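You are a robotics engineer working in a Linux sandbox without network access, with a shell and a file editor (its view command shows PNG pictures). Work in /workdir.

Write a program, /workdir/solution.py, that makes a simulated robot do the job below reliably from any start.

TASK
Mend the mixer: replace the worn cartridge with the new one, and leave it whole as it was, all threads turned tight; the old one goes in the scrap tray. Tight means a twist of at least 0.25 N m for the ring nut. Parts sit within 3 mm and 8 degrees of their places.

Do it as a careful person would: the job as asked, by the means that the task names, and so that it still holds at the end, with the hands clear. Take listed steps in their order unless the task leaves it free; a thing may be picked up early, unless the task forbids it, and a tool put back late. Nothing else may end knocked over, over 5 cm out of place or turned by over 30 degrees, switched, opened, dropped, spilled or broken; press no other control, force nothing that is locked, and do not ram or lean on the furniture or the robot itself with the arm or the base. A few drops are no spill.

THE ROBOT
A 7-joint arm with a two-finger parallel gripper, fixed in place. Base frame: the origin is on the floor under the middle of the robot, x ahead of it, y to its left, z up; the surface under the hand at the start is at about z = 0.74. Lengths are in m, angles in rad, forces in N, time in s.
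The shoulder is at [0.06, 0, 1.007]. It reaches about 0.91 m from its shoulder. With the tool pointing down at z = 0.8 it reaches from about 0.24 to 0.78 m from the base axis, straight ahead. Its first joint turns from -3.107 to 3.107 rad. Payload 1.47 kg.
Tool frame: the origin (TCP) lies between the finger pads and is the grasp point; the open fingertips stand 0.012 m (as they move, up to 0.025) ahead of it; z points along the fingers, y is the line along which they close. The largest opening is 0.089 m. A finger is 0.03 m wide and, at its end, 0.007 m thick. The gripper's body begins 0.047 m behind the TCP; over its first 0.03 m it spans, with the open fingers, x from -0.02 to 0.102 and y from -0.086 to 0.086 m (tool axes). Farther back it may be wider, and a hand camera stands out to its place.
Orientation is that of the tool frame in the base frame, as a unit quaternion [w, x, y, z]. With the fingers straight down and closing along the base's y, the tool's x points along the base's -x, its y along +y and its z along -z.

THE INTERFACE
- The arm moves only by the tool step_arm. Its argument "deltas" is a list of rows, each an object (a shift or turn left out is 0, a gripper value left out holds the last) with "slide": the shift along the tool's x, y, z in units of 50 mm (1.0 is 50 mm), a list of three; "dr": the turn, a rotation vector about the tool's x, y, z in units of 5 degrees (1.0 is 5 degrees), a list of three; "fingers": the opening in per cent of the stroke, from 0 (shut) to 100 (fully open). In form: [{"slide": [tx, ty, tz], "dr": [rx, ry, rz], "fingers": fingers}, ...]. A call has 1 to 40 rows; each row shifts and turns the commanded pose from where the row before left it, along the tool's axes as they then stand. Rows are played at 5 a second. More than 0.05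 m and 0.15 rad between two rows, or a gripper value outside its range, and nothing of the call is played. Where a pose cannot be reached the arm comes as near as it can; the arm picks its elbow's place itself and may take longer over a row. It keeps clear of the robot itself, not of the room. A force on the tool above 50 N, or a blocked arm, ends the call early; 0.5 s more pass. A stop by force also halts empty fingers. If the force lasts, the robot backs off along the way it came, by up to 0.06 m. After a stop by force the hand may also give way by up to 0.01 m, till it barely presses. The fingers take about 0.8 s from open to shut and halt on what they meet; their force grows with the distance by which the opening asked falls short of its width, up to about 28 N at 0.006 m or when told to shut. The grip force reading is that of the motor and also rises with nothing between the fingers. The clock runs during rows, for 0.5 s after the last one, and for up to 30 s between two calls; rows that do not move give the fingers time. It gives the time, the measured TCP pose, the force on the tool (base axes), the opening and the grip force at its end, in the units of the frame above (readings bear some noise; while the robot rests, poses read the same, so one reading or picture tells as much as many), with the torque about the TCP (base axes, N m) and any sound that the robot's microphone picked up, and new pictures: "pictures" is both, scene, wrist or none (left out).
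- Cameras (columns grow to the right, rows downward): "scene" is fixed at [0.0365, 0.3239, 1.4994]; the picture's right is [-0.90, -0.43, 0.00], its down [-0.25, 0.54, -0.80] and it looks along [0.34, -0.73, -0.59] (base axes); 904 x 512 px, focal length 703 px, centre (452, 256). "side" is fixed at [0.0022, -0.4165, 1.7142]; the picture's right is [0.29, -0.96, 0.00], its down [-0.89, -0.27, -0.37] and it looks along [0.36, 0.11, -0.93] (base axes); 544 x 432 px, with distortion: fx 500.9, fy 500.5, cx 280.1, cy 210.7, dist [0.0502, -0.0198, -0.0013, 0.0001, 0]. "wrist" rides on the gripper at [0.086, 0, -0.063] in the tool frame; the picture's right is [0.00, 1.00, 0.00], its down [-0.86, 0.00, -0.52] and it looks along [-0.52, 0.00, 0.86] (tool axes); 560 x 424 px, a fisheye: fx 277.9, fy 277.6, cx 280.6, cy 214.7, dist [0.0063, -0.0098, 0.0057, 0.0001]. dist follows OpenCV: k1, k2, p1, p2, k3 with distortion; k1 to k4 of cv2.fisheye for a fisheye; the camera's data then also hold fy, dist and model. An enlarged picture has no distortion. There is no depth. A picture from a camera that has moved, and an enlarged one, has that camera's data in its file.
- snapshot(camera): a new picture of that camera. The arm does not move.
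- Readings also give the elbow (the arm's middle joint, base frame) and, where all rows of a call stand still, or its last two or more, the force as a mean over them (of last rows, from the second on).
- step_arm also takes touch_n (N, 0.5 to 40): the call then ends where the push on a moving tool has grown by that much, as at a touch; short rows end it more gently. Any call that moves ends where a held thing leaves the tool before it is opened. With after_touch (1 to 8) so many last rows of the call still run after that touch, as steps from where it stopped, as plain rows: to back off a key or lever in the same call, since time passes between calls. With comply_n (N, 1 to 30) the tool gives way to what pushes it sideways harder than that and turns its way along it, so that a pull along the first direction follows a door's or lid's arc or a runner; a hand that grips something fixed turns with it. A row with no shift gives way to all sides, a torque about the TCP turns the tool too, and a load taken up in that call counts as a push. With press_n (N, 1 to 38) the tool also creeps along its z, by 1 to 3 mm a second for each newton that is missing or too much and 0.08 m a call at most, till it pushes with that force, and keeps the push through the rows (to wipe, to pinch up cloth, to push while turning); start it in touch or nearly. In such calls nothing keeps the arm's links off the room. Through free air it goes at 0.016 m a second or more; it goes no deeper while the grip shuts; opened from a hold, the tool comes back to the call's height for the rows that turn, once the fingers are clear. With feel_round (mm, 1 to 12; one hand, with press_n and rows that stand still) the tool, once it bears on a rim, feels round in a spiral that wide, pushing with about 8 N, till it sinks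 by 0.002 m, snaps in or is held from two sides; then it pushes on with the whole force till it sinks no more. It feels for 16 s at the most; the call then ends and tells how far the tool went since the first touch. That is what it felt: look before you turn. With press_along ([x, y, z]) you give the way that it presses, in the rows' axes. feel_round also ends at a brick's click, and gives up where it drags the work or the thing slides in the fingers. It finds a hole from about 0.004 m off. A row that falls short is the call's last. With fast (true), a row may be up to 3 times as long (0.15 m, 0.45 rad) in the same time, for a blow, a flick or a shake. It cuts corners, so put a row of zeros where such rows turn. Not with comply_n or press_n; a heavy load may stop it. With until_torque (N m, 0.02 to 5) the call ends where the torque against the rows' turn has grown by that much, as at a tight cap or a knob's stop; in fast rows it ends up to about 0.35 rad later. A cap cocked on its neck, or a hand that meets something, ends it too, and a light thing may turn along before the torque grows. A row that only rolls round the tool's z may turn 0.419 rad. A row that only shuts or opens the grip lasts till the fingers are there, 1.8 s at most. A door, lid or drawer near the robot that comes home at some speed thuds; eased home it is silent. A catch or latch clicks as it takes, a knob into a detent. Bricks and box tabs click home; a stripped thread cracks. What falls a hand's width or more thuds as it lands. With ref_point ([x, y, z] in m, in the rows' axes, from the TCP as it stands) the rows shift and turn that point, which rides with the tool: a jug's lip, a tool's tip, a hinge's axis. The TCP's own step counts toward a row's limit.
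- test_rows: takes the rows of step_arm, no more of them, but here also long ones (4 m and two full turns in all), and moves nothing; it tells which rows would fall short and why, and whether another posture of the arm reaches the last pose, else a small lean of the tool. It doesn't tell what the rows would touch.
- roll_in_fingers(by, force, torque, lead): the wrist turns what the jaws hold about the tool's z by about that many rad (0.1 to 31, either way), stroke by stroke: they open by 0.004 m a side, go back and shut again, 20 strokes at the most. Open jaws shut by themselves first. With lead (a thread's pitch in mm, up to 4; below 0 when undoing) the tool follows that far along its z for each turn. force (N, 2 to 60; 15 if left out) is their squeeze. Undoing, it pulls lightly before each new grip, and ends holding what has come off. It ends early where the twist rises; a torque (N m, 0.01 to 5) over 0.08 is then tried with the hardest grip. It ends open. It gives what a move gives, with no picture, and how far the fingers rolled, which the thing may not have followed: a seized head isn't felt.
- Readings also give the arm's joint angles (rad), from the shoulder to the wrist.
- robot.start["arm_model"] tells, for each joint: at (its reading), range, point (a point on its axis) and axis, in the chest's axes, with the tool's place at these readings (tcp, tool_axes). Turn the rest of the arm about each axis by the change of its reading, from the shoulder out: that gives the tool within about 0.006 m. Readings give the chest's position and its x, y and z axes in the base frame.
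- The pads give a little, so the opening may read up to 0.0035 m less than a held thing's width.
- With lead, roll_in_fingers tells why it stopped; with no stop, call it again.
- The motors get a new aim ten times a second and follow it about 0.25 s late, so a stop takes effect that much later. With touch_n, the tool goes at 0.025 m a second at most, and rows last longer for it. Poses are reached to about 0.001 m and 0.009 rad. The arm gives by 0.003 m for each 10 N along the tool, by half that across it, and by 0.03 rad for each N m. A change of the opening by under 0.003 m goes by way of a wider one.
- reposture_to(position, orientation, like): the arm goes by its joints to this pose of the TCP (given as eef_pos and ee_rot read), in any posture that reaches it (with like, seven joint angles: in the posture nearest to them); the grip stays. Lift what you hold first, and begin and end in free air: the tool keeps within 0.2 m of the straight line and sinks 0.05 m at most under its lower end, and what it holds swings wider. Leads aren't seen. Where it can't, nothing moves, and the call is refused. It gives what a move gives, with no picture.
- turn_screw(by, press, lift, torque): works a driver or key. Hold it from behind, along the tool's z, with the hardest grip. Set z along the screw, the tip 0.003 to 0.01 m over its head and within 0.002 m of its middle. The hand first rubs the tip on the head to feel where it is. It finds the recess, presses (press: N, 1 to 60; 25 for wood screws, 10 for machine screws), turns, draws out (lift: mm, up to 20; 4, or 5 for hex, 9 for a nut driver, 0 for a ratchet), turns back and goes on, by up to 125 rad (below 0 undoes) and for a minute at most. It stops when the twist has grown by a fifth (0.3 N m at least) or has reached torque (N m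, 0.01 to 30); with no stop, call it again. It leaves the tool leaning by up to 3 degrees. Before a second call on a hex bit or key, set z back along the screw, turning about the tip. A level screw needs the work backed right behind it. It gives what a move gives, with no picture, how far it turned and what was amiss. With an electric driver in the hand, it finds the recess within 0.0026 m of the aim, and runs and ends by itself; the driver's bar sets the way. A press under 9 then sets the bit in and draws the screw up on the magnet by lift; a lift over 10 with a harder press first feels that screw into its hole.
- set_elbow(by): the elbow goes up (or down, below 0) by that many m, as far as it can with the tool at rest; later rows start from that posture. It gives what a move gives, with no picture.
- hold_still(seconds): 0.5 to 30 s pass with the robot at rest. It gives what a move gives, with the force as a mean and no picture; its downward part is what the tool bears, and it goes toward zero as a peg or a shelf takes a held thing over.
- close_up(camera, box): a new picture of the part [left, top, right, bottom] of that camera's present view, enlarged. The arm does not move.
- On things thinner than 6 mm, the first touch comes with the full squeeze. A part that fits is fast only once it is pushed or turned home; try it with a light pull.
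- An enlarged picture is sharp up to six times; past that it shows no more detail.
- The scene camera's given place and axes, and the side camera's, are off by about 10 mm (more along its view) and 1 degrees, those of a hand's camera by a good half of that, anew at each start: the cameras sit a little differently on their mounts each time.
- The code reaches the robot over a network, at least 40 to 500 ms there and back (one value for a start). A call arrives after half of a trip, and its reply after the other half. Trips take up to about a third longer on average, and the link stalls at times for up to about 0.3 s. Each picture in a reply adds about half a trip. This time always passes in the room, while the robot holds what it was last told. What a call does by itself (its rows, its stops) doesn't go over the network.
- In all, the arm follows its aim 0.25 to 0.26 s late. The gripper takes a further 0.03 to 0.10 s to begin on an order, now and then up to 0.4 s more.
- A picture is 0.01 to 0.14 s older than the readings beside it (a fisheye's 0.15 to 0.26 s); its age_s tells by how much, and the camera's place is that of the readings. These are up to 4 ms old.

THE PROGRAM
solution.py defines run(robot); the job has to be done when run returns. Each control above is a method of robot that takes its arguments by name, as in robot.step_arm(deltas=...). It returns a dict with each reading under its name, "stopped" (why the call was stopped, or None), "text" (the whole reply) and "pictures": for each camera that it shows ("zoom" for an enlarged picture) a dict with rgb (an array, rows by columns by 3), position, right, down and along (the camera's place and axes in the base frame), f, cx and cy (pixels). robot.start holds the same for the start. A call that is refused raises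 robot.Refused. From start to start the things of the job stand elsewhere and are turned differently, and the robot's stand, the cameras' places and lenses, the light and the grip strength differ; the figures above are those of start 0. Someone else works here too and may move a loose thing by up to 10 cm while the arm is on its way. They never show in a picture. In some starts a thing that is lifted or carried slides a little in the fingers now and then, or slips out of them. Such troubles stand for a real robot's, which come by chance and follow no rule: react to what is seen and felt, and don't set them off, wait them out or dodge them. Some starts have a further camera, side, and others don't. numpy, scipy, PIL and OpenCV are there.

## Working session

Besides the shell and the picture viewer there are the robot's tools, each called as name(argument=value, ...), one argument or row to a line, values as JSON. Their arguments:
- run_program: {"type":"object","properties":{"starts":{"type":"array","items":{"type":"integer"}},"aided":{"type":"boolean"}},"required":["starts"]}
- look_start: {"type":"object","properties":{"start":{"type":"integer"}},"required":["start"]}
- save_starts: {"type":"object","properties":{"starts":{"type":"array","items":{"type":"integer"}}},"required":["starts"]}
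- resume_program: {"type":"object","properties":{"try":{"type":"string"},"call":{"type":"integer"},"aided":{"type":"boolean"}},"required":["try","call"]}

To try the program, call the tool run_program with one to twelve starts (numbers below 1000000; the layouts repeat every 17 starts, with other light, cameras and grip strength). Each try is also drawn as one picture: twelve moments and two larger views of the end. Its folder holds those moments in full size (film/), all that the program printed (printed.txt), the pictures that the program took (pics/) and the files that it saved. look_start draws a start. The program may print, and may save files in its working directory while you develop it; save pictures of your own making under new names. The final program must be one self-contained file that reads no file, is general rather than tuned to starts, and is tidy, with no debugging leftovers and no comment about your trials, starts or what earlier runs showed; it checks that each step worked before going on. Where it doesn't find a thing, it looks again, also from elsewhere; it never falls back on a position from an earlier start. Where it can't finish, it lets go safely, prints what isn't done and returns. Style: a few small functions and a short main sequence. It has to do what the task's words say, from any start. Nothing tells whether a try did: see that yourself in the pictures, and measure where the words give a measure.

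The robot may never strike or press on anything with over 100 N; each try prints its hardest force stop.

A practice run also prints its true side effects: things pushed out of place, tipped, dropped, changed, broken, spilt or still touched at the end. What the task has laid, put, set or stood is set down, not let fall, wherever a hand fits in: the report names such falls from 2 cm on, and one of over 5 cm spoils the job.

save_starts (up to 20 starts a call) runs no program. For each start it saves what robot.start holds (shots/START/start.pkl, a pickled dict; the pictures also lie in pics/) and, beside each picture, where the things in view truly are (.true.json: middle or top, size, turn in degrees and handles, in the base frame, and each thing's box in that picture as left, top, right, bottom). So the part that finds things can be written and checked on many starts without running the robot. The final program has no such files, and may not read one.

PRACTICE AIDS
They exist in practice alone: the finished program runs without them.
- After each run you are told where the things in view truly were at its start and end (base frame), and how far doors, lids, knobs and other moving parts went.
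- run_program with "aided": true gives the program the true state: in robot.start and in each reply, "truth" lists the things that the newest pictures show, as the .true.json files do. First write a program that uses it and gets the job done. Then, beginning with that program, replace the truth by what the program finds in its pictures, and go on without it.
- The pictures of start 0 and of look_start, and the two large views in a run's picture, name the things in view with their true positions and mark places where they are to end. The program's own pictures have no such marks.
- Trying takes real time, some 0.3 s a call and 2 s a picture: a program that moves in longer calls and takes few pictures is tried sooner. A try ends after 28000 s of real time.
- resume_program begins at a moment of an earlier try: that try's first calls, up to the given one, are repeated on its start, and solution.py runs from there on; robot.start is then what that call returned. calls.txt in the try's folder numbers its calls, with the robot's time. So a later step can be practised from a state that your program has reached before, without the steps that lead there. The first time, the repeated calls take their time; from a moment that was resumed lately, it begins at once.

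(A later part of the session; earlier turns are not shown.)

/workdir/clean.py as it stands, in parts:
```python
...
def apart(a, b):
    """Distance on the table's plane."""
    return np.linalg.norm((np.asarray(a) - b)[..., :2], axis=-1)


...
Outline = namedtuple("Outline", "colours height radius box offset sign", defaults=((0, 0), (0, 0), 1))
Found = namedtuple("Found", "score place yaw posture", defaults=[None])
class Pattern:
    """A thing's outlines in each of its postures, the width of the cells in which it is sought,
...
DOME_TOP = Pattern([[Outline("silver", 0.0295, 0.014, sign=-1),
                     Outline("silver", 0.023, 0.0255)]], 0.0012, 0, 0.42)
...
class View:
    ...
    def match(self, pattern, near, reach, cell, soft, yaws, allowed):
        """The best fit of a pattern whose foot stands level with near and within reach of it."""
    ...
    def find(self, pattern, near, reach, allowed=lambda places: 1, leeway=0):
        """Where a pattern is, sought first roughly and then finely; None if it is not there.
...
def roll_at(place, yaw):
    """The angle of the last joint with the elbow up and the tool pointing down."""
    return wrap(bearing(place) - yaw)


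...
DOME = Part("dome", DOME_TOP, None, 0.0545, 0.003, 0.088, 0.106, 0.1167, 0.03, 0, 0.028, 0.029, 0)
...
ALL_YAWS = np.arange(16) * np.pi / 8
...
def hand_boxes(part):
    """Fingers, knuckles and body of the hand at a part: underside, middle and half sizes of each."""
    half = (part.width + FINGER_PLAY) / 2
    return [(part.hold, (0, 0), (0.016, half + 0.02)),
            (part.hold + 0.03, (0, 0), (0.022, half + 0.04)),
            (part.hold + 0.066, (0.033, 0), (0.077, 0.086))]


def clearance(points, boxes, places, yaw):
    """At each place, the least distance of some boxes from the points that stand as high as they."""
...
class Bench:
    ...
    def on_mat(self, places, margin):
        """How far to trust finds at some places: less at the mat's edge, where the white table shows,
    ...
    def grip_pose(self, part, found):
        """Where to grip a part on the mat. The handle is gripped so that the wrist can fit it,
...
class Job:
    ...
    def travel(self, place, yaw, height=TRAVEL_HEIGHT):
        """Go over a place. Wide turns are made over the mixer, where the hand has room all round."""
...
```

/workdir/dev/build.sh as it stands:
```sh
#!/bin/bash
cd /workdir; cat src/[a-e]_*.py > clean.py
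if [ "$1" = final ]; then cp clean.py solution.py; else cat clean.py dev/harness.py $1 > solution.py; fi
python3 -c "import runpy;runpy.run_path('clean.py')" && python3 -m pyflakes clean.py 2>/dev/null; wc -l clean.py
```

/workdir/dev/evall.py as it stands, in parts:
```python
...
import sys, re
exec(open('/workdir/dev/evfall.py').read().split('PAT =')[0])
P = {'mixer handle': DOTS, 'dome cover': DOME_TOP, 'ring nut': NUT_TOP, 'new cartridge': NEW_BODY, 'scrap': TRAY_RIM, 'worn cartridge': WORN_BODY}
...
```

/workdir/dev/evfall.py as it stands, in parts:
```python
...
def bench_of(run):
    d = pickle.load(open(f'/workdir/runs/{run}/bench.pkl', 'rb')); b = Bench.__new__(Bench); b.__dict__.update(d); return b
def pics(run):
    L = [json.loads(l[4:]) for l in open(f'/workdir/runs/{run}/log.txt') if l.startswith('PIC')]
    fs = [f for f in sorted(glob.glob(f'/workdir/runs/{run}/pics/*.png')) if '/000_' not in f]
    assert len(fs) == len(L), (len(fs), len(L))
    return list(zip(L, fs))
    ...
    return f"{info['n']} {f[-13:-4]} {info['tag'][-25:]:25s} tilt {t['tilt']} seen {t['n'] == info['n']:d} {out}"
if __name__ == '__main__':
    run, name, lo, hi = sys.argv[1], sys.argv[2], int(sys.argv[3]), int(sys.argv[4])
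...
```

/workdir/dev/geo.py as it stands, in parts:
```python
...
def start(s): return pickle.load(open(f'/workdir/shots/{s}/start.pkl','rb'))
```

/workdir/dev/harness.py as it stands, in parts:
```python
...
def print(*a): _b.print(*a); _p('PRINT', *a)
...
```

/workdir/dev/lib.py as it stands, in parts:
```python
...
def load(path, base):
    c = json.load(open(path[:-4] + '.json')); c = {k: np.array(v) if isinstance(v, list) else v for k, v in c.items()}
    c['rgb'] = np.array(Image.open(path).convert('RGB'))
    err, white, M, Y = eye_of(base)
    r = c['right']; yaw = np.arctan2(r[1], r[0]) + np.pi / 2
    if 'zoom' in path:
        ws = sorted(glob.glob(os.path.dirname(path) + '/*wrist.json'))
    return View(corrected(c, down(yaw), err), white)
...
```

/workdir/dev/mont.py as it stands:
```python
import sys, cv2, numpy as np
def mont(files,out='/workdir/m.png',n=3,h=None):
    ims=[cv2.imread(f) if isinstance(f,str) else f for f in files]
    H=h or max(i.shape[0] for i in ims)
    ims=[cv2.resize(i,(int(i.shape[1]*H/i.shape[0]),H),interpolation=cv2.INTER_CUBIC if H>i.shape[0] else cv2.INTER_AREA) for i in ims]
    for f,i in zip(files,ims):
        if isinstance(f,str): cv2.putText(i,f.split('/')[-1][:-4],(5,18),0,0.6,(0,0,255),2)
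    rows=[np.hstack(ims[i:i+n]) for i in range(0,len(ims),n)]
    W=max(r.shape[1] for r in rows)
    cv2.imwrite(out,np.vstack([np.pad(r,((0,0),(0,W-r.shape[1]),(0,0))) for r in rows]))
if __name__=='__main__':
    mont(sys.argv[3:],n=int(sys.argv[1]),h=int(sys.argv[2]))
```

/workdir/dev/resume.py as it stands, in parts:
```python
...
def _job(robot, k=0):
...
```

View /workdir/m.png

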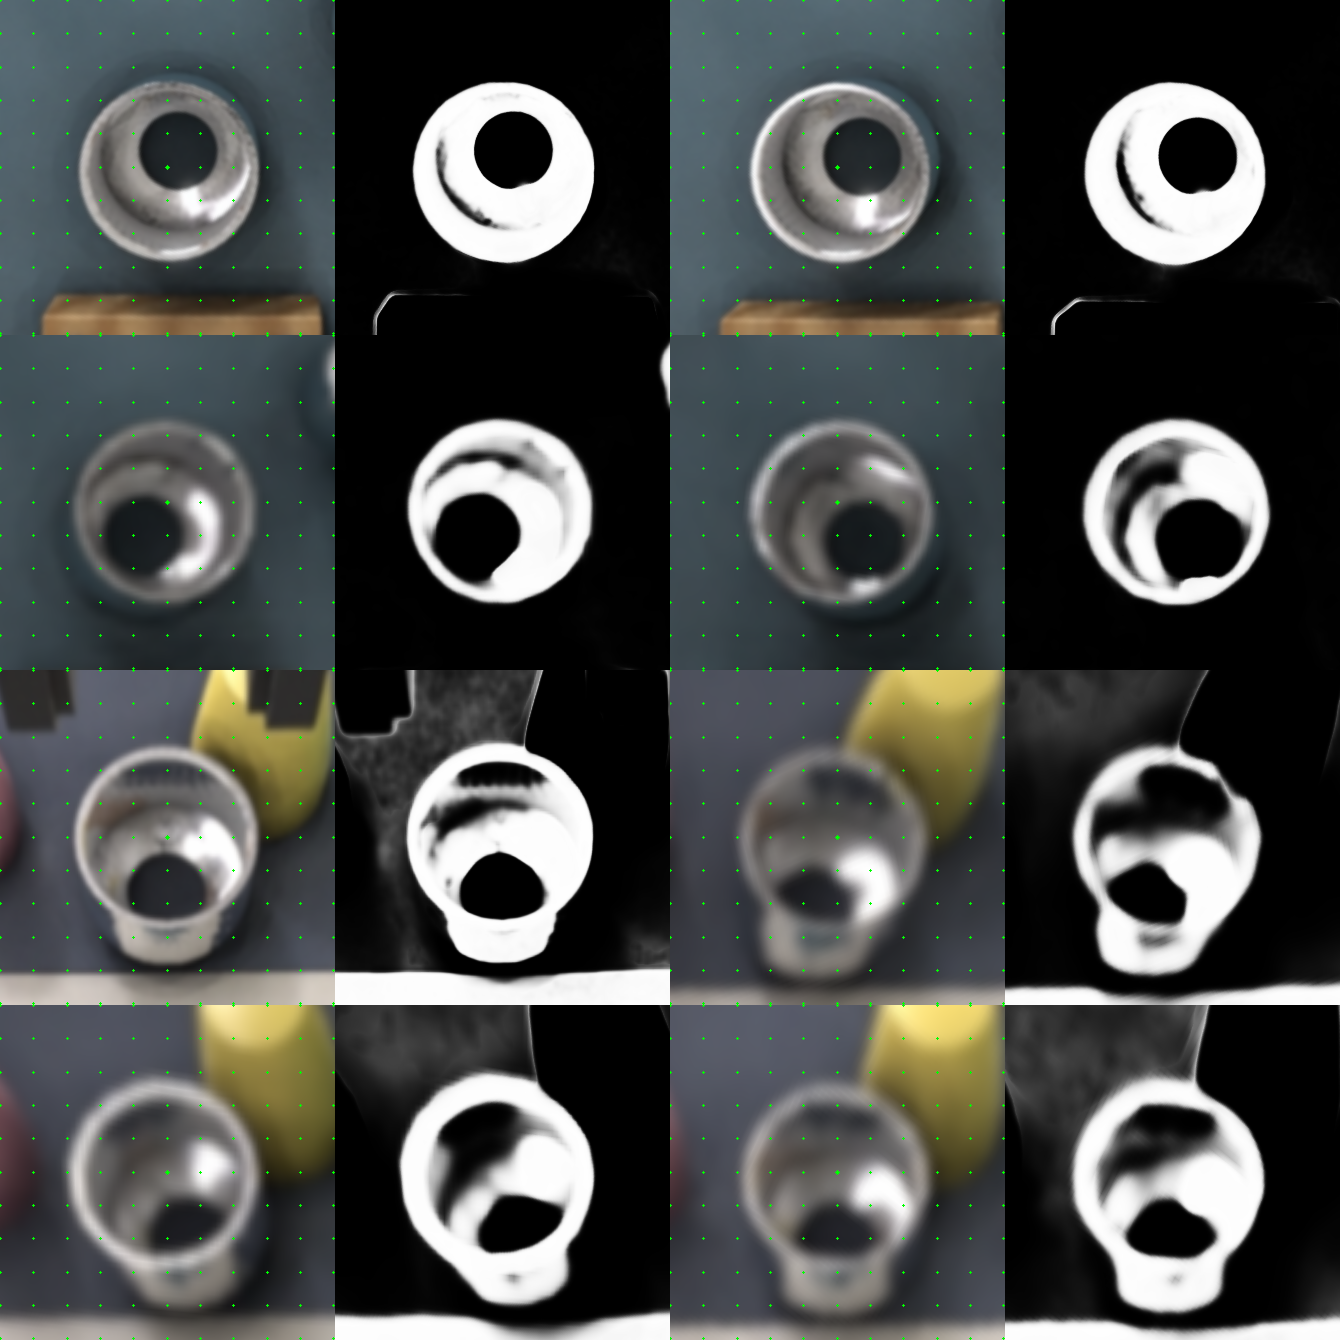

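```bash
cd /workdir && cat > /tmp/ev.py <<'E'
import sys
exec(open('/workdir/dev/evfall.py').read().split('PAT =')[0])
UPT = Pattern([(Outline("silver", 0.029, 0.027), Outline("silver", 0.001, 0.0135, sign=-1))], 0.0012, 0, 0.1)
DOME_TOP.least_score = 0.1
def one(a):
    run, c, f = a
    b = bench_of(run); v = load(f, run); out = ''
    for p in (DOME_TOP, UPT):
        if 'zoom' in f: x = v.find(p, np.array([*c[:2], b.mixer[2]]), 0.11, lambda q: b.on_mat(q, 0.1))
        else:
            low, high = b.spots.min(0), b.spots.max(0)
            x = v.find(p, (low + high) / 2, (high - low).max() / 2 + 0.1, lambda q: b.on_mat(q, 0.1))
        out += '  none       ' if not x else '  %.2f e%6.1f' % (x.score, apart(x.place, c) * 1000)
    return f"{run} {f[-13:-4]:10s} {out}"
if __name__ == '__main__':
    jobs = []
    for run, c, lo, hi in (('062_start1019', [0.432, -0.36, 0.74], 126, 215), ('062_start1015', [0.426, -0.079, 0.74], 111, 165)):
        jobs += [(run, np.array(c), f) for f in sorted(glob.glob(f'/workdir/runs/{run}/pics/*.png')) if lo <= int(os.path.basename(f)[:3]) <= hi]
    for run in sorted(os.path.basename(r) for r in glob.glob('/workdir/runs/059_*')):
        files = {i['n']: f for i, f in pics(run)}
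        for l in open(f'/workdir/runs/{run}/log.txt'):
            m = re.match(r'FIND (\d+) dome cover reach (0.110|0.015) (\S+) \[(.*)\]', l)
            if m: jobs.append((run, np.array(m[4].split(), float), files[int(m[1])]))
    with ProcessPoolExecutor(4) as ex: print(*ex.map(one, jobs), sep='\n')
E
time python3 /tmp/ev.py
```

```text
062_start1019 126_wrist    0.35 e  13.2  0.79 e   2.7
062_start1019 /131_zoom    0.34 e   2.0  0.93 e   1.1
062_start1019 136_wrist    0.23 e   3.0  0.64 e   4.2
062_start1019 141_wrist    0.33 e  13.5  0.77 e   2.9
062_start1019 /145_zoom    0.33 e   3.2  0.91 e   1.7
062_start1019 150_wrist    0.41 e   3.9  0.86 e   1.4
062_start1019 /155_zoom    0.32 e   4.0  0.91 e   1.5
062_start1019 160_wrist    0.27 e   6.0  0.33 e   3.2
062_start1019 166_wrist    0.40 e  12.2  0.82 e   2.6
062_start1019 /171_zoom    0.31 e   4.0  0.91 e   0.9
062_start1019 177_wrist    0.38 e  13.2  0.77 e   2.2
062_start1019 /182_zoom    0.30 e   4.1  0.92 e   1.4
062_start1019 188_wrist    0.37 e  13.3  0.79 e   2.1
062_start1019 /193_zoom    0.30 e   2.1  0.92 e   0.9
062_start1019 199_wrist    0.38 e  12.6  0.76 e   1.8
062_start1019 /204_zoom    0.30 e   9.2  0.92 e   1.1
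062_start1019 210_wrist    0.36 e  12.0  0.82 e   2.0
062_start1019 /215_zoom    0.29 e   1.5  0.91 e   0.6
062_start1015 /111_zoom    0.25 e  11.5  0.49 e   0.5
062_start1015 116_wrist    0.24 e   7.9  0.39 e   2.4
062_start1015 121_wrist    0.26 e   8.2  0.30 e   3.4
062_start1015 125_wrist    0.28 e  10.5  0.30 e   3.5
062_start1015 130_wrist    0.16 e 239.1  0.19 e 192.6
062_start1015 134_wrist    0.16 e 247.4  0.19 e 236.6
062_start1015 140_wrist    0.16 e 247.4  0.16 e 513.0
062_start1015 145_wrist    0.29 e  10.0  0.39 e   2.4
062_start1015 151_wrist    0.28 e   8.2  0.37 e   1.5
062_start1015 156_wrist    0.26 e   8.4  0.35 e   1.7
062_start1015 162_wrist    0.25 e   9.1  0.42 e   1.6
059_start400 /426_zoom    0.86 e   0.1  0.21 e   2.3
059_start400 /586_zoom    0.87 e   0.0  0.33 e   1.8
059_start400 /589_zoom    0.87 e   0.0  0.33 e   1.9
059_start400 /593_zoom    0.74 e   0.1  0.18 e  11.3
059_start401 /417_zoom    0.83 e   0.1  0.27 e   2.0
059_start401 /420_zoom    0.84 e   0.0  0.27 e   2.2
059_start401 /430_zoom    0.85 e   0.0  0.42 e   2.8
059_start401 /435_zoom    0.87 e   0.1  0.29 e   7.5
059_start401 /439_zoom    0.67 e   0.1  0.15 e  65.4
059_start402 /414_zoom    0.92 e   0.0  0.31 e   6.8
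059_start402 /418_zoom    0.92 e   0.0  0.31 e   6.8
059_start402 /422_zoom    0.83 e   0.0  0.16 e  55.3
059_start403 /263_zoom    0.87 e   0.0  0.42 e   3.5
059_start403 /429_zoom    0.84 e   0.1  0.29 e   1.0
059_start403 /432_zoom    0.84 e   0.0  0.30 e   1.3
059_start403 /437_zoom    0.71 e   0.0  0.18 e  39.1
059_start404 /248_zoom    0.88 e   0.1  0.56 e   0.8
059_start404 /410_zoom    0.84 e   0.0  0.35 e   1.1
059_start404 /413_zoom    0.85 e   0.0  0.34 e   0.6
059_start404 /417_zoom    0.71 e   0.1  0.19 e  10.7
059_start405 /222_zoom    0.86 e   0.0  0.23 e   1.1
059_start405 /256_zoom    0.71 e   0.0  0.14 e 109.2
059_start405 /267_zoom    0.70 e   0.0  0.13 e 112.8
059_start405 /434_zoom    0.89 e   0.0  0.27 e   7.2
059_start405 /440_zoom    0.89 e   0.0  0.25 e   7.4
059_start405 /448_zoom    0.89 e   0.1  0.26 e   7.4
059_start405 /451_zoom    0.88 e   0.0  0.26 e   7.1
059_start405 /455_zoom    0.60 e   0.0  0.12 e  40.8
059_start406 /218_zoom    0.91 e   0.1  0.17 e 125.9
059_start406 /407_zoom    0.94 e   0.0  0.31 e   6.3
059_start406 /411_zoom    0.93 e   0.0  0.31 e   2.2
059_start406 /415_zoom    0.79 e   0.0  0.16 e  60.7
059_start407 /415_zoom    0.88 e   0.1  0.32 e   7.4
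059_start407 /419_zoom    0.88 e   0.1  0.31 e   7.4
059_start407 /423_zoom    0.82 e   0.0  0.15 e  28.3
059_start408 /396_zoom    0.91 e   0.0  0.27 e   7.9
059_start408 /400_zoom    0.90 e   0.0  0.27 e   8.4
059_start408 /405_zoom    0.83 e   0.0  0.11 e  40.2
059_start409 /256_zoom    0.88 e   0.0  0.48 e   1.7
059_start409 /419_zoom    0.87 e   0.0  0.27 e   1.4
059_start409 /422_zoom    0.85 e   0.1  0.27 e   1.7
059_start409 /427_zoom    0.71 e   0.0  0.17 e  40.0
059_start410 /246_zoom    0.67 e   0.0  0.36 e   2.3
059_start410 /406_zoom    0.65 e   0.1  0.22 e   0.8
059_start410 /409_zoom    0.65 e   0.1  0.21 e   0.8
059_start410 /413_zoom    0.51 e   0.0  0.17 e  57.7
059_start411 /407_zoom    0.87 e   0.0  0.30 e   7.5
059_start411 /410_zoom    0.88 e   0.1  0.30 e   1.5
059_start411 /414_zoom    0.80 e   0.0  0.13 e   6.7
real	0m17.708s
user	0m30.889s
sys	0m3.821s
```

```bash
cd /workdir && cat dev/resume.py; cat dev/sub.py; cat dev/sum.py; cat runs/062_start1018/printed.txt; grep -n "" runs/062_start1018/calls.txt | sed -n '300,375p' | cut -d: -f2 | tr '\n' ';'; ls runs/062_start1018/pics | grep png | tr '\n' ' '
```

```text
"""resume.py 'RUN[,RUN..]' BODY.py : builds solution.py that restores the bench of the run whose mixer is nearest and runs BODY"""
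import sys, json, subprocess, base64, zlib
data = []
for run in sys.argv[1].split(','):
    eye = [l for l in open(f'/workdir/runs/{run}/log.txt') if l.startswith('EYE')][-1][4:].strip()
    data.append((eye, base64.b64encode(zlib.compress(open(f'/workdir/runs/{run}/bench.pkl', 'rb').read())).decode()))
open('/tmp/x_res.py', 'w').write(f'''
_DATA = {data!r}
def _job(robot, k=0):
    import pickle, base64, zlib
    robot.start['pictures'] = robot.snapshot(camera='wrist')['pictures']
    arm = Arm(robot); eye = Eye(arm); e = _json.loads(_DATA[k][0]); eye.error, eye.white = np.array(e[0]), np.array(e[1])
    d = pickle.loads(zlib.decompress(base64.b64decode(_DATA[k][1]))); b = Bench.__new__(Bench); vars(b).update(d)
    b.away = heading(b.yaw + np.pi / 2) * np.sign(b.mixer @ heading(b.yaw + np.pi / 2))
    b.tray = b.tray and Found(*b.tray); b.lying = {{p: f and Found(*f) for p in (NEW,) for f in [d['lying'].get(p.name)]}}
    _p('EYE', _DATA[k][0])
    return Job(arm, eye, b)
''' + open(sys.argv[2]).read())
subprocess.run(['/workdir/dev/build.sh', '/tmp/x_res.py'])
def sub(f,*pairs):
    f='/workdir/src/'+f if '/' not in f else f
    s=open(f).read()
    for a,b in pairs:
        assert s.count(a)==1,(f,a,s.count(a)); s=s.replace(a,b)
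    open(f,'w').write(s)
import json,glob,re,sys
for r in sorted(glob.glob(f'/workdir/runs/{sys.argv[1]}_*')):
    L=open(r+'/log.txt').read().split('\n')
    i=[k for k,l in enumerate(L) if l.startswith('FEEL dome')]
    snd=''.join(w[0] for l in L[i[-1] if i else 0:] for w in re.findall(r'\b(snap|pop)\b',l) if l.startswith('  #'))
    print(r.split('_')[-1],snd,*[l for l in L if l.startswith('RESID')],'| feel',*[l.split()[-2] for l in L if l.startswith('FEEL')][1:],'| rounds',sum('feel_round' in l for l in L),'| room',min([1]+[float(l.split()[-1]) for l in L if l.startswith('POSE')]),'| park',*[re.search(r'\[.*\]',l).group().replace(' ','') for l in L if re.match(r'POSE [a-z ]* \d{3} ',l)])
Setback: the dome is no longer where it was
Setback: the hand did not get to [0.568 0.295 0.96 ]
The mixer is mended.
300 522.1 s step_arm;301 527.2 s step_arm;302 529.0 s step_arm;303 532.0 s step_arm;304 532.7 s step_arm;305 534.3 s step_arm;306 539.2 s step_arm;307 540.6 s step_arm;308 543.4 s step_arm;309 544.1 s step_arm;310 545.7 s step_arm;311 548.0 s step_arm;312 549.4 s step_arm;313 550.1 s step_arm;314 550.9 s step_arm;315 551.6 s step_arm;316 553.4 s step_arm;317 554.1 s step_arm;318 554.9 s step_arm;319 555.6 s step_arm;320 556.4 s step_arm;321 557.1 s step_arm;322 557.9 s step_arm;323 558.7 s step_arm;324 559.4 s step_arm;325 560.4 s step_arm;326 561.1 s step_arm;327 561.9 s step_arm;328 562.7 s step_arm;329 563.4 s step_arm;330 564.2 s step_arm;331 565.0 s step_arm;332 565.7 s step_arm;333 566.5 s step_arm;334 567.2 s step_arm;335 568.7 s step_arm;336 569.5 s step_arm;337 570.2 s step_arm;338 571.0 s step_arm;339 571.8 s step_arm;340 572.5 s step_arm;341 573.3 s step_arm;342 574.8 s step_arm;343 575.5 s step_arm;344 576.3 s step_arm;345 577.9 s step_arm;346 579.0 s step_arm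;347 580.6 s step_arm;348 581.3 s step_arm;349 586.8 s step_arm;350 588.5 s step_arm;351 589.9 s step_arm;352 590.8 s step_arm;353 591.8 s step_arm;354 594.4 s step_arm;355 596.3 s step_arm;356 597.1 s step_arm;357 597.1 s close_up;358 598.2 s step_arm;359 598.9 s step_arm;360 599.0 s close_up;361 600.8 s step_arm;362 608.3 s step_arm;363 609.1 s step_arm;364 609.1 s close_up;365 610.7 s step_arm;366 613.7 s step_arm;367 615.7 s step_arm;368 621.0 s step_arm;369 623.0 s step_arm;370 623.7 s step_arm;371 623.8 s close_up;372 626.1 s step_arm;373 632.0 s step_arm;374 634.9 s step_arm;375 636.0 s step_arm;000_scene.png 000_side.png 000_wrist.png 003_wrist.png 006_zoom.png 010_zoom.png 012_wrist.png 016_zoom.png 018_wrist.png 022_zoom.png 024_wrist.png 028_zoom.png 030_wrist.png 033_zoom.png 037_zoom.png 041_zoom.png 070_wrist.png 099_wrist.png 163_wrist.png 192_zoom.png 201_zoom.png 206_zoom.png 212_zoom.png 216_zoom.png 242_zoom.png 246_zoom.png 250_zoom.png 401_zoom.png 405_zoom.png 409_zoom.png 416_zoom.png 437_wrist.png 442_wrist.png 446_zoom.png 450_zoom.png 481_zoom.png 484_zoom.png 488_zoom.png 
```

```bash
cd /workdir && python3 dev/mont.py 4 330 runs/062_start1018/pics/{401_zoom,405_zoom,409_zoom,416_zoom,437_wrist,442_wrist,446_zoom,450_zoom}.png; sed -n '357,400p' runs/062_start1018/calls.txt | tr '\n' ';'; for n in 405 409 416; do cat runs/062_start1018/pics/${n}_zoom.json | tr -d '\n '; echo; done
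```

```text
357 597.1 s close_up;358 598.2 s step_arm;359 598.9 s step_arm;360 599.0 s close_up;361 600.8 s step_arm;362 608.3 s step_arm;363 609.1 s step_arm;364 609.1 s close_up;365 610.7 s step_arm;366 613.7 s step_arm;367 615.7 s step_arm;368 621.0 s step_arm;369 623.0 s step_arm;370 623.7 s step_arm;371 623.8 s close_up;372 626.1 s step_arm;373 632.0 s step_arm;374 634.9 s step_arm;375 636.0 s step_arm;376 636.8 s step_arm;377 639.4 s step_arm;378 642.9 s step_arm;379 643.7 s step_arm;380 645.4 s step_arm;381 646.4 s step_arm;382 647.1 s step_arm;383 647.9 s step_arm;384 654.5 s step_arm;385 656.2 s step_arm;386 658.0 s step_arm;387 658.9 s step_arm;388 661.6 s step_arm;389 663.2 s step_arm;390 664.7 s step_arm;391 664.7 s snapshot;392 667.9 s step_arm;393 668.6 s step_arm;394 669.4 s step_arm;395 669.5 s snapshot;396 673.6 s step_arm;397 676.9 s step_arm;398 678.5 s step_arm;399 678.5 s close_up;400 680.2 s step_arm;{"position":[0.487,0.4242,1.0234],"right":[1.0,0.0032,0.0031],"down":[0.0012,-0.8557,0.5175],"along":[0.0042,-0.5175,-0.8556],"f":438.7,"cx":283.9,"cy":443.7,"age_s":0.177}
{"position":[0.4877,0.4242,0.8836],"right":[1.0,-0.0053,0.0027],"down":[-0.0059,-0.8554,0.5179],"along":[-0.0005,-0.5179,-0.8554],"f":883.2,"cx":289.3,"cy":228.3,"age_s":0.17}
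{"position":[0.4877,0.252,1.0237],"right":[-1.0,-0.0048,0.0046],"down":[-0.0018,0.8548,0.5189],"along":[-0.0064,0.5189,-0.8548],"f":438.7,"cx":283.9,"cy":443.7,"age_s":0.182}
```

View /workdir/m.png

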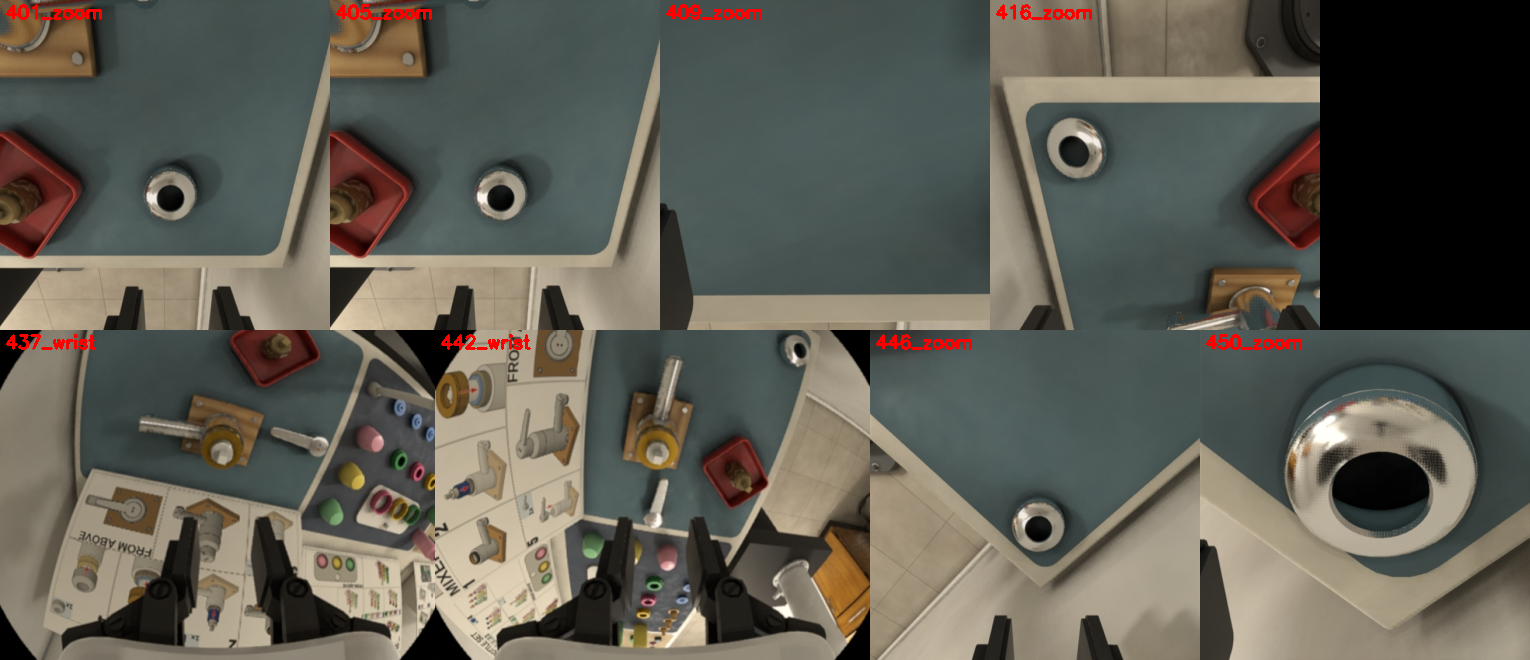

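```bash
cd /workdir && python3 dev/offsurvey.py 062_start1018 0.365 0.485; python3 dev/offsurvey.py 062_start1007 0.365 0.485
cat > /tmp/body.py <<'E'
def _run(robot):
    job = _job(robot); arm = job.arm; b = job.bench
    b.tray = Found(1, np.array([0.326, 0.333, 0.74]), np.radians(139)); b.lying = {}
    b.failed_yaws = [np.pi / 2]
    f = Found(1, np.array([0.568, 0.295, 0.74]), 0)
    place, yaw = b.grip_pose(DOME, f); print(place, np.degrees(yaw))
    try: job.travel(place, yaw)
    except Setback as e: print(e)
    print(arm.now['text']); robot.snapshot(camera='scene'); robot.snapshot(camera='wrist')
E
python3 dev/resume.py 062_start1018 /tmp/body.py
```

```text
7 [-7.7372 -4.0193 -1.2668  4.9933  7.4717  0.7346] [0.3658 0.4852 0.74  ] 0.11613950809515086
7 [-7.6189 -5.2609  4.4957 -2.1034 -8.1799  2.3038] [0.3653 0.4853 0.74  ] -0.0589114020934376
1132 clean.py
```

resume_program(
  try="062_start1018",
  call=371,
  aided=true,
)

```text
start 1018: the program ran to its end; ended at 635 s after 6 calls; force stops 0; side effects: none; picture: runs/063_start1018/film.png
truly, at the start (base frame, m): new cartridge middle [0.532, 0.41, 0.777], turned 115.0 degrees; dome cover middle [0.365, 0.485, 0.843], turned 0.0 degrees; mixer handle middle [0.401, 0.485, 0.878], turned 0.0 degrees; scrap top [0.326, 0.332, 0.744], turned 139.0 degrees; scrap tray middle [0.326, 0.332, 0.754], turned 139.0 degrees; carrier handle middle [0.127, 0.315, 0.828], turned 0.0 degrees; tap leaflet middle [0.373, 0.698, 0.873], turned 2.0 degrees; pink hood middle [0.105, 0.405, 0.763], turned 0.0 degrees; yellow hood middle [0.105, 0.485, 0.763], turned 0.0 degrees; green hood middle [0.105, 0.57, 0.763], turned 0.0 degrees
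truly, at the end (base frame, m): new cartridge middle [0.365, 0.485, 0.84], turned 180.0 degrees; ring nut middle [0.365, 0.485, 0.837], turned -23.0 degrees; dome cover middle [0.568, 0.295, 0.754], turned -87.0 degrees; mixer handle middle [0.241, 0.457, 0.758], turned 0.0 degrees; worn cartridge middle [0.328, 0.335, 0.781], turned 68.0 degrees; scrap top [0.326, 0.333, 0.744], turned 139.0 degrees; scrap tray middle [0.326, 0.333, 0.754], turned 139.0 degrees
[0.568 0.295 0.74 ] 112.5
t: 634.5
eef_pos: [0.5682, 0.2941, 0.9589]
ee_rot: [0.0, 0.555, 0.832, 0.0]
force: [-0.3, 0.0, 0.5]
torque: [-0.02, 0.0, 0.03]
opening: 0.0888
finger_force: 0.0
joint angles: [0.391, 0.407, 0.166, 1.532, -0.07, 1.206, -1.395]
elbow: [0.2078, 0.0692, 1.2561]
joints allow a turn about the tool's z of: [4.712, -1.745]
chest position: [0.0, -0.0, 1.0068]
chest axes: [[1.0, 0.0, 0.0], [0.0, 1.0, 0.0], [0.0, 0.0, 1.0]]
```

```bash
cd /workdir && cat > solution.py <<'E'
def run(robot):
    print(robot.start['text'])
    robot.snapshot(camera='scene')
E
```

```text
(no output)
```

resume_program(
  try="062_start1018",
  call=375,
)

```text
start 1018: the program ran to its end; ended at 636 s after 1 calls; force stops 1, the hardest at 50 N; side effects: none; picture: runs/064_start1018/film.png
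truly, at the start (base frame, m): new cartridge middle [0.532, 0.41, 0.777], turned 115.0 degrees; dome cover middle [0.365, 0.485, 0.843], turned 0.0 degrees; mixer handle middle [0.401, 0.485, 0.878], turned 0.0 degrees; scrap top [0.326, 0.332, 0.744], turned 139.0 degrees; scrap tray middle [0.326, 0.332, 0.754], turned 139.0 degrees; carrier handle middle [0.127, 0.315, 0.828], turned 0.0 degrees; tap leaflet middle [0.373, 0.698, 0.873], turned 2.0 degrees; pink hood middle [0.105, 0.405, 0.763], turned 0.0 degrees; yellow hood middle [0.105, 0.485, 0.763], turned 0.0 degrees; green hood middle [0.105, 0.57, 0.763], turned 0.0 degrees
truly, at the end (base frame, m): new cartridge middle [0.365, 0.485, 0.84], turned 180.0 degrees; ring nut middle [0.365, 0.485, 0.837], turned -23.0 degrees; dome cover middle [0.568, 0.295, 0.754], turned -87.0 degrees; mixer handle middle [0.241, 0.457, 0.758], turned 0.0 degrees; worn cartridge middle [0.328, 0.335, 0.781], turned 68.0 degrees; scrap top [0.326, 0.333, 0.744], turned 139.0 degrees; scrap tray middle [0.326, 0.333, 0.754], turned 139.0 degrees
t: 636.0
eef_pos: [0.5686, 0.2945, 0.9608]
ee_rot: [0.004, 0.556, 0.831, 0.001]
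force: [-0.8, 1.0, 0.1]
mean force: [-0.63, -0.28, -0.2]
torque: [-0.03, -0.03, 0.02]
opening: 0.0888
finger_force: 0.0
joint angles: [0.387, 0.407, 0.175, 1.531, -0.08, 1.206, -1.388]
elbow: [0.2063, 0.0716, 1.2518]
joints allow a turn about the tool's z of: [4.712, -1.745]
chest position: [0.0, -0.0, 1.0068]
chest axes: [[1.0, 0.0, 0.0], [0.0, 1.0, 0.0], [0.0, 0.0, 1.0]]
stops so far: 1, the hardest at 50 N
```

```bash
cd /workdir && cp clean.py solution.py && cat > /tmp/r.py <<'E'
exec(open('/workdir/dev/evfall.py').read().split('PAT =')[0])
b = bench_of('062_start1018'); P = np.array([[0.568, 0.295, 0.74]]); o = b.obstacles
for yaw in ALL_YAWS[3:11]:
    print('%5.1f' % np.degrees(yaw), 'low %.3f' % clearance(o[o[:, 2] < 1], hand_boxes(DOME), P, yaw)[0], 'wall %.3f' % clearance(o[o[:, 2] > 1], hand_boxes(DOME), P, yaw)[0], 'roll %.2f' % roll_at(P[0], yaw))
E
python3 /tmp/r.py; ls runs/064_start1018/pics; python3 dev/mont.py 1 700 runs/064_start1018/pics/*scene.png
```

```text
 67.5 low -0.015 wall -0.033 roll -0.65
 90.0 low -0.018 wall -0.008 roll -1.04
112.5 low -0.015 wall -0.014 roll -1.44
135.0 low -0.018 wall -0.010 roll -1.83
157.5 low -0.018 wall 0.005 roll -2.22
180.0 low -0.020 wall 0.034 roll -2.62
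202.5 low -0.021 wall 0.005 roll -3.01
225.0 low -0.021 wall -0.010 roll 2.88
423_scene.json
423_scene.png
```

View /workdir/runs/064_start1018/film.png

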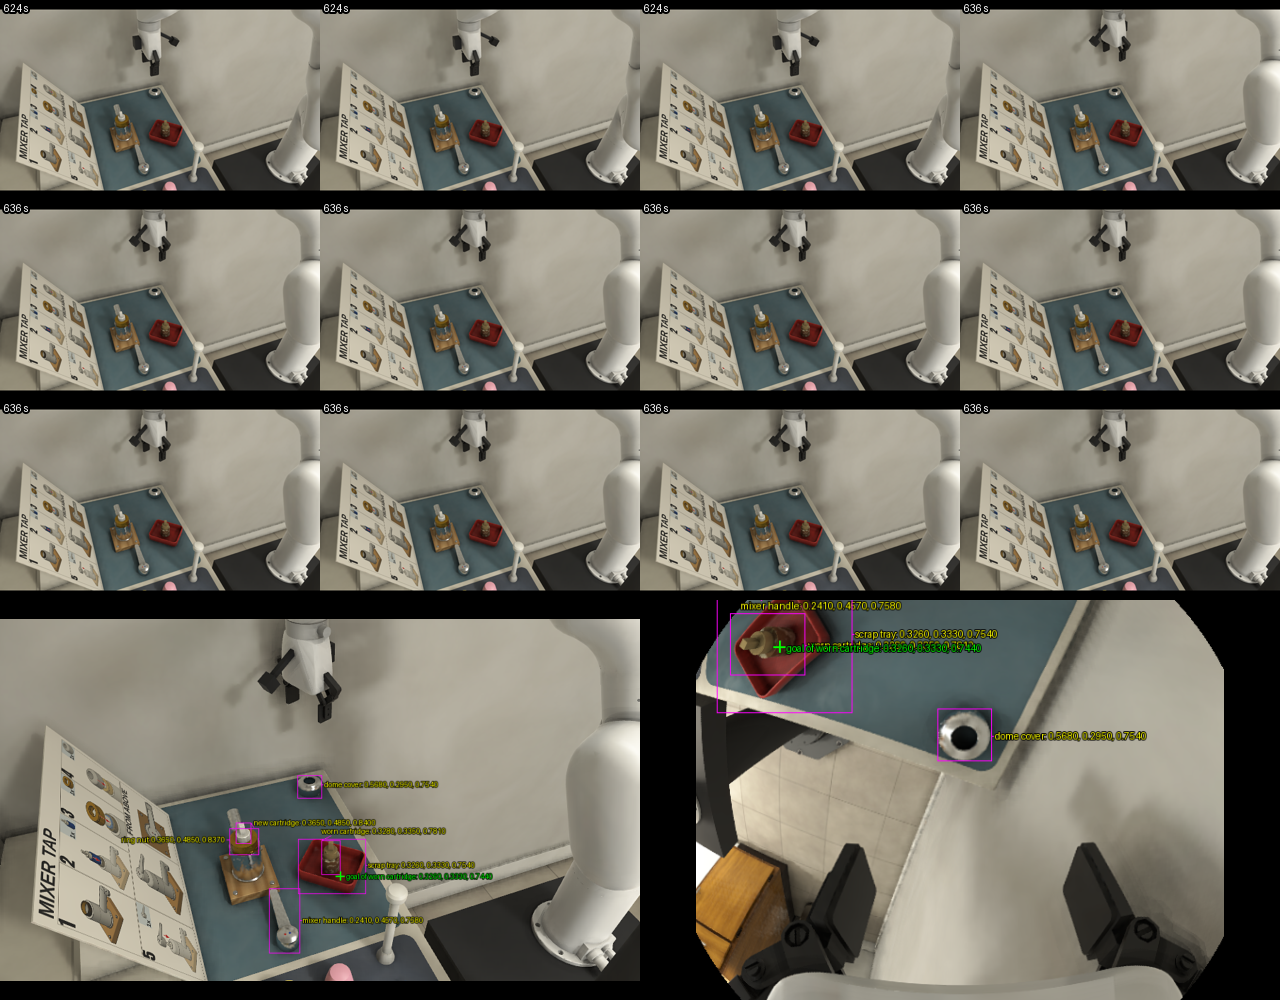

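```bash
cd /workdir && cat > solution.py <<'E'
def run(robot):
    print(robot.start['text'])
E
```

```text
(no output)
```

resume_program(
  try="062_start1018",
  call=374,
)

```text
start 1018: the program ran to its end; ended at 635 s after 0 calls; force stops 1, the hardest at 50 N; side effects: none; picture: runs/065_start1018/film.png
truly, at the start (base frame, m): new cartridge middle [0.532, 0.41, 0.777], turned 115.0 degrees; dome cover middle [0.365, 0.485, 0.843], turned 0.0 degrees; mixer handle middle [0.401, 0.485, 0.878], turned 0.0 degrees; scrap top [0.326, 0.332, 0.744], turned 139.0 degrees; scrap tray middle [0.326, 0.332, 0.754], turned 139.0 degrees; carrier handle middle [0.127, 0.315, 0.828], turned 0.0 degrees; tap leaflet middle [0.373, 0.698, 0.873], turned 2.0 degrees; pink hood middle [0.105, 0.405, 0.763], turned 0.0 degrees; yellow hood middle [0.105, 0.485, 0.763], turned 0.0 degrees; green hood middle [0.105, 0.57, 0.763], turned 0.0 degrees
truly, at the end (base frame, m): new cartridge middle [0.365, 0.485, 0.84], turned 180.0 degrees; ring nut middle [0.365, 0.485, 0.837], turned -23.0 degrees; dome cover middle [0.568, 0.295, 0.754], turned -87.0 degrees; mixer handle middle [0.241, 0.457, 0.758], turned 0.0 degrees; worn cartridge middle [0.328, 0.335, 0.781], turned 68.0 degrees; scrap top [0.326, 0.333, 0.744], turned 139.0 degrees; scrap tray middle [0.326, 0.333, 0.754], turned 139.0 degrees
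t: 634.9
eef_pos: [0.5687, 0.2942, 0.9605]
ee_rot: [0.004, 0.555, 0.832, 0.0]
force: [-1.1, 1.1, 0.0]
torque: [0.0, -0.03, 0.0]
opening: 0.0888
finger_force: 0.2
joint angles: [0.387, 0.407, 0.173, 1.532, -0.082, 1.206, -1.389]
elbow: [0.2068, 0.0716, 1.2553]
joints allow a turn about the tool's z of: [4.712, -1.745]
chest position: [0.0, -0.0, 1.0068]
chest axes: [[1.0, 0.0, 0.0], [0.0, 1.0, 0.0], [0.0, 0.0, 1.0]]
stops so far: 1, the hardest at 50 N
stopped in row 10: the force on the tool passed its limit at 50 N (the readings are from after the stop); the commanded pose is now the measured one
```

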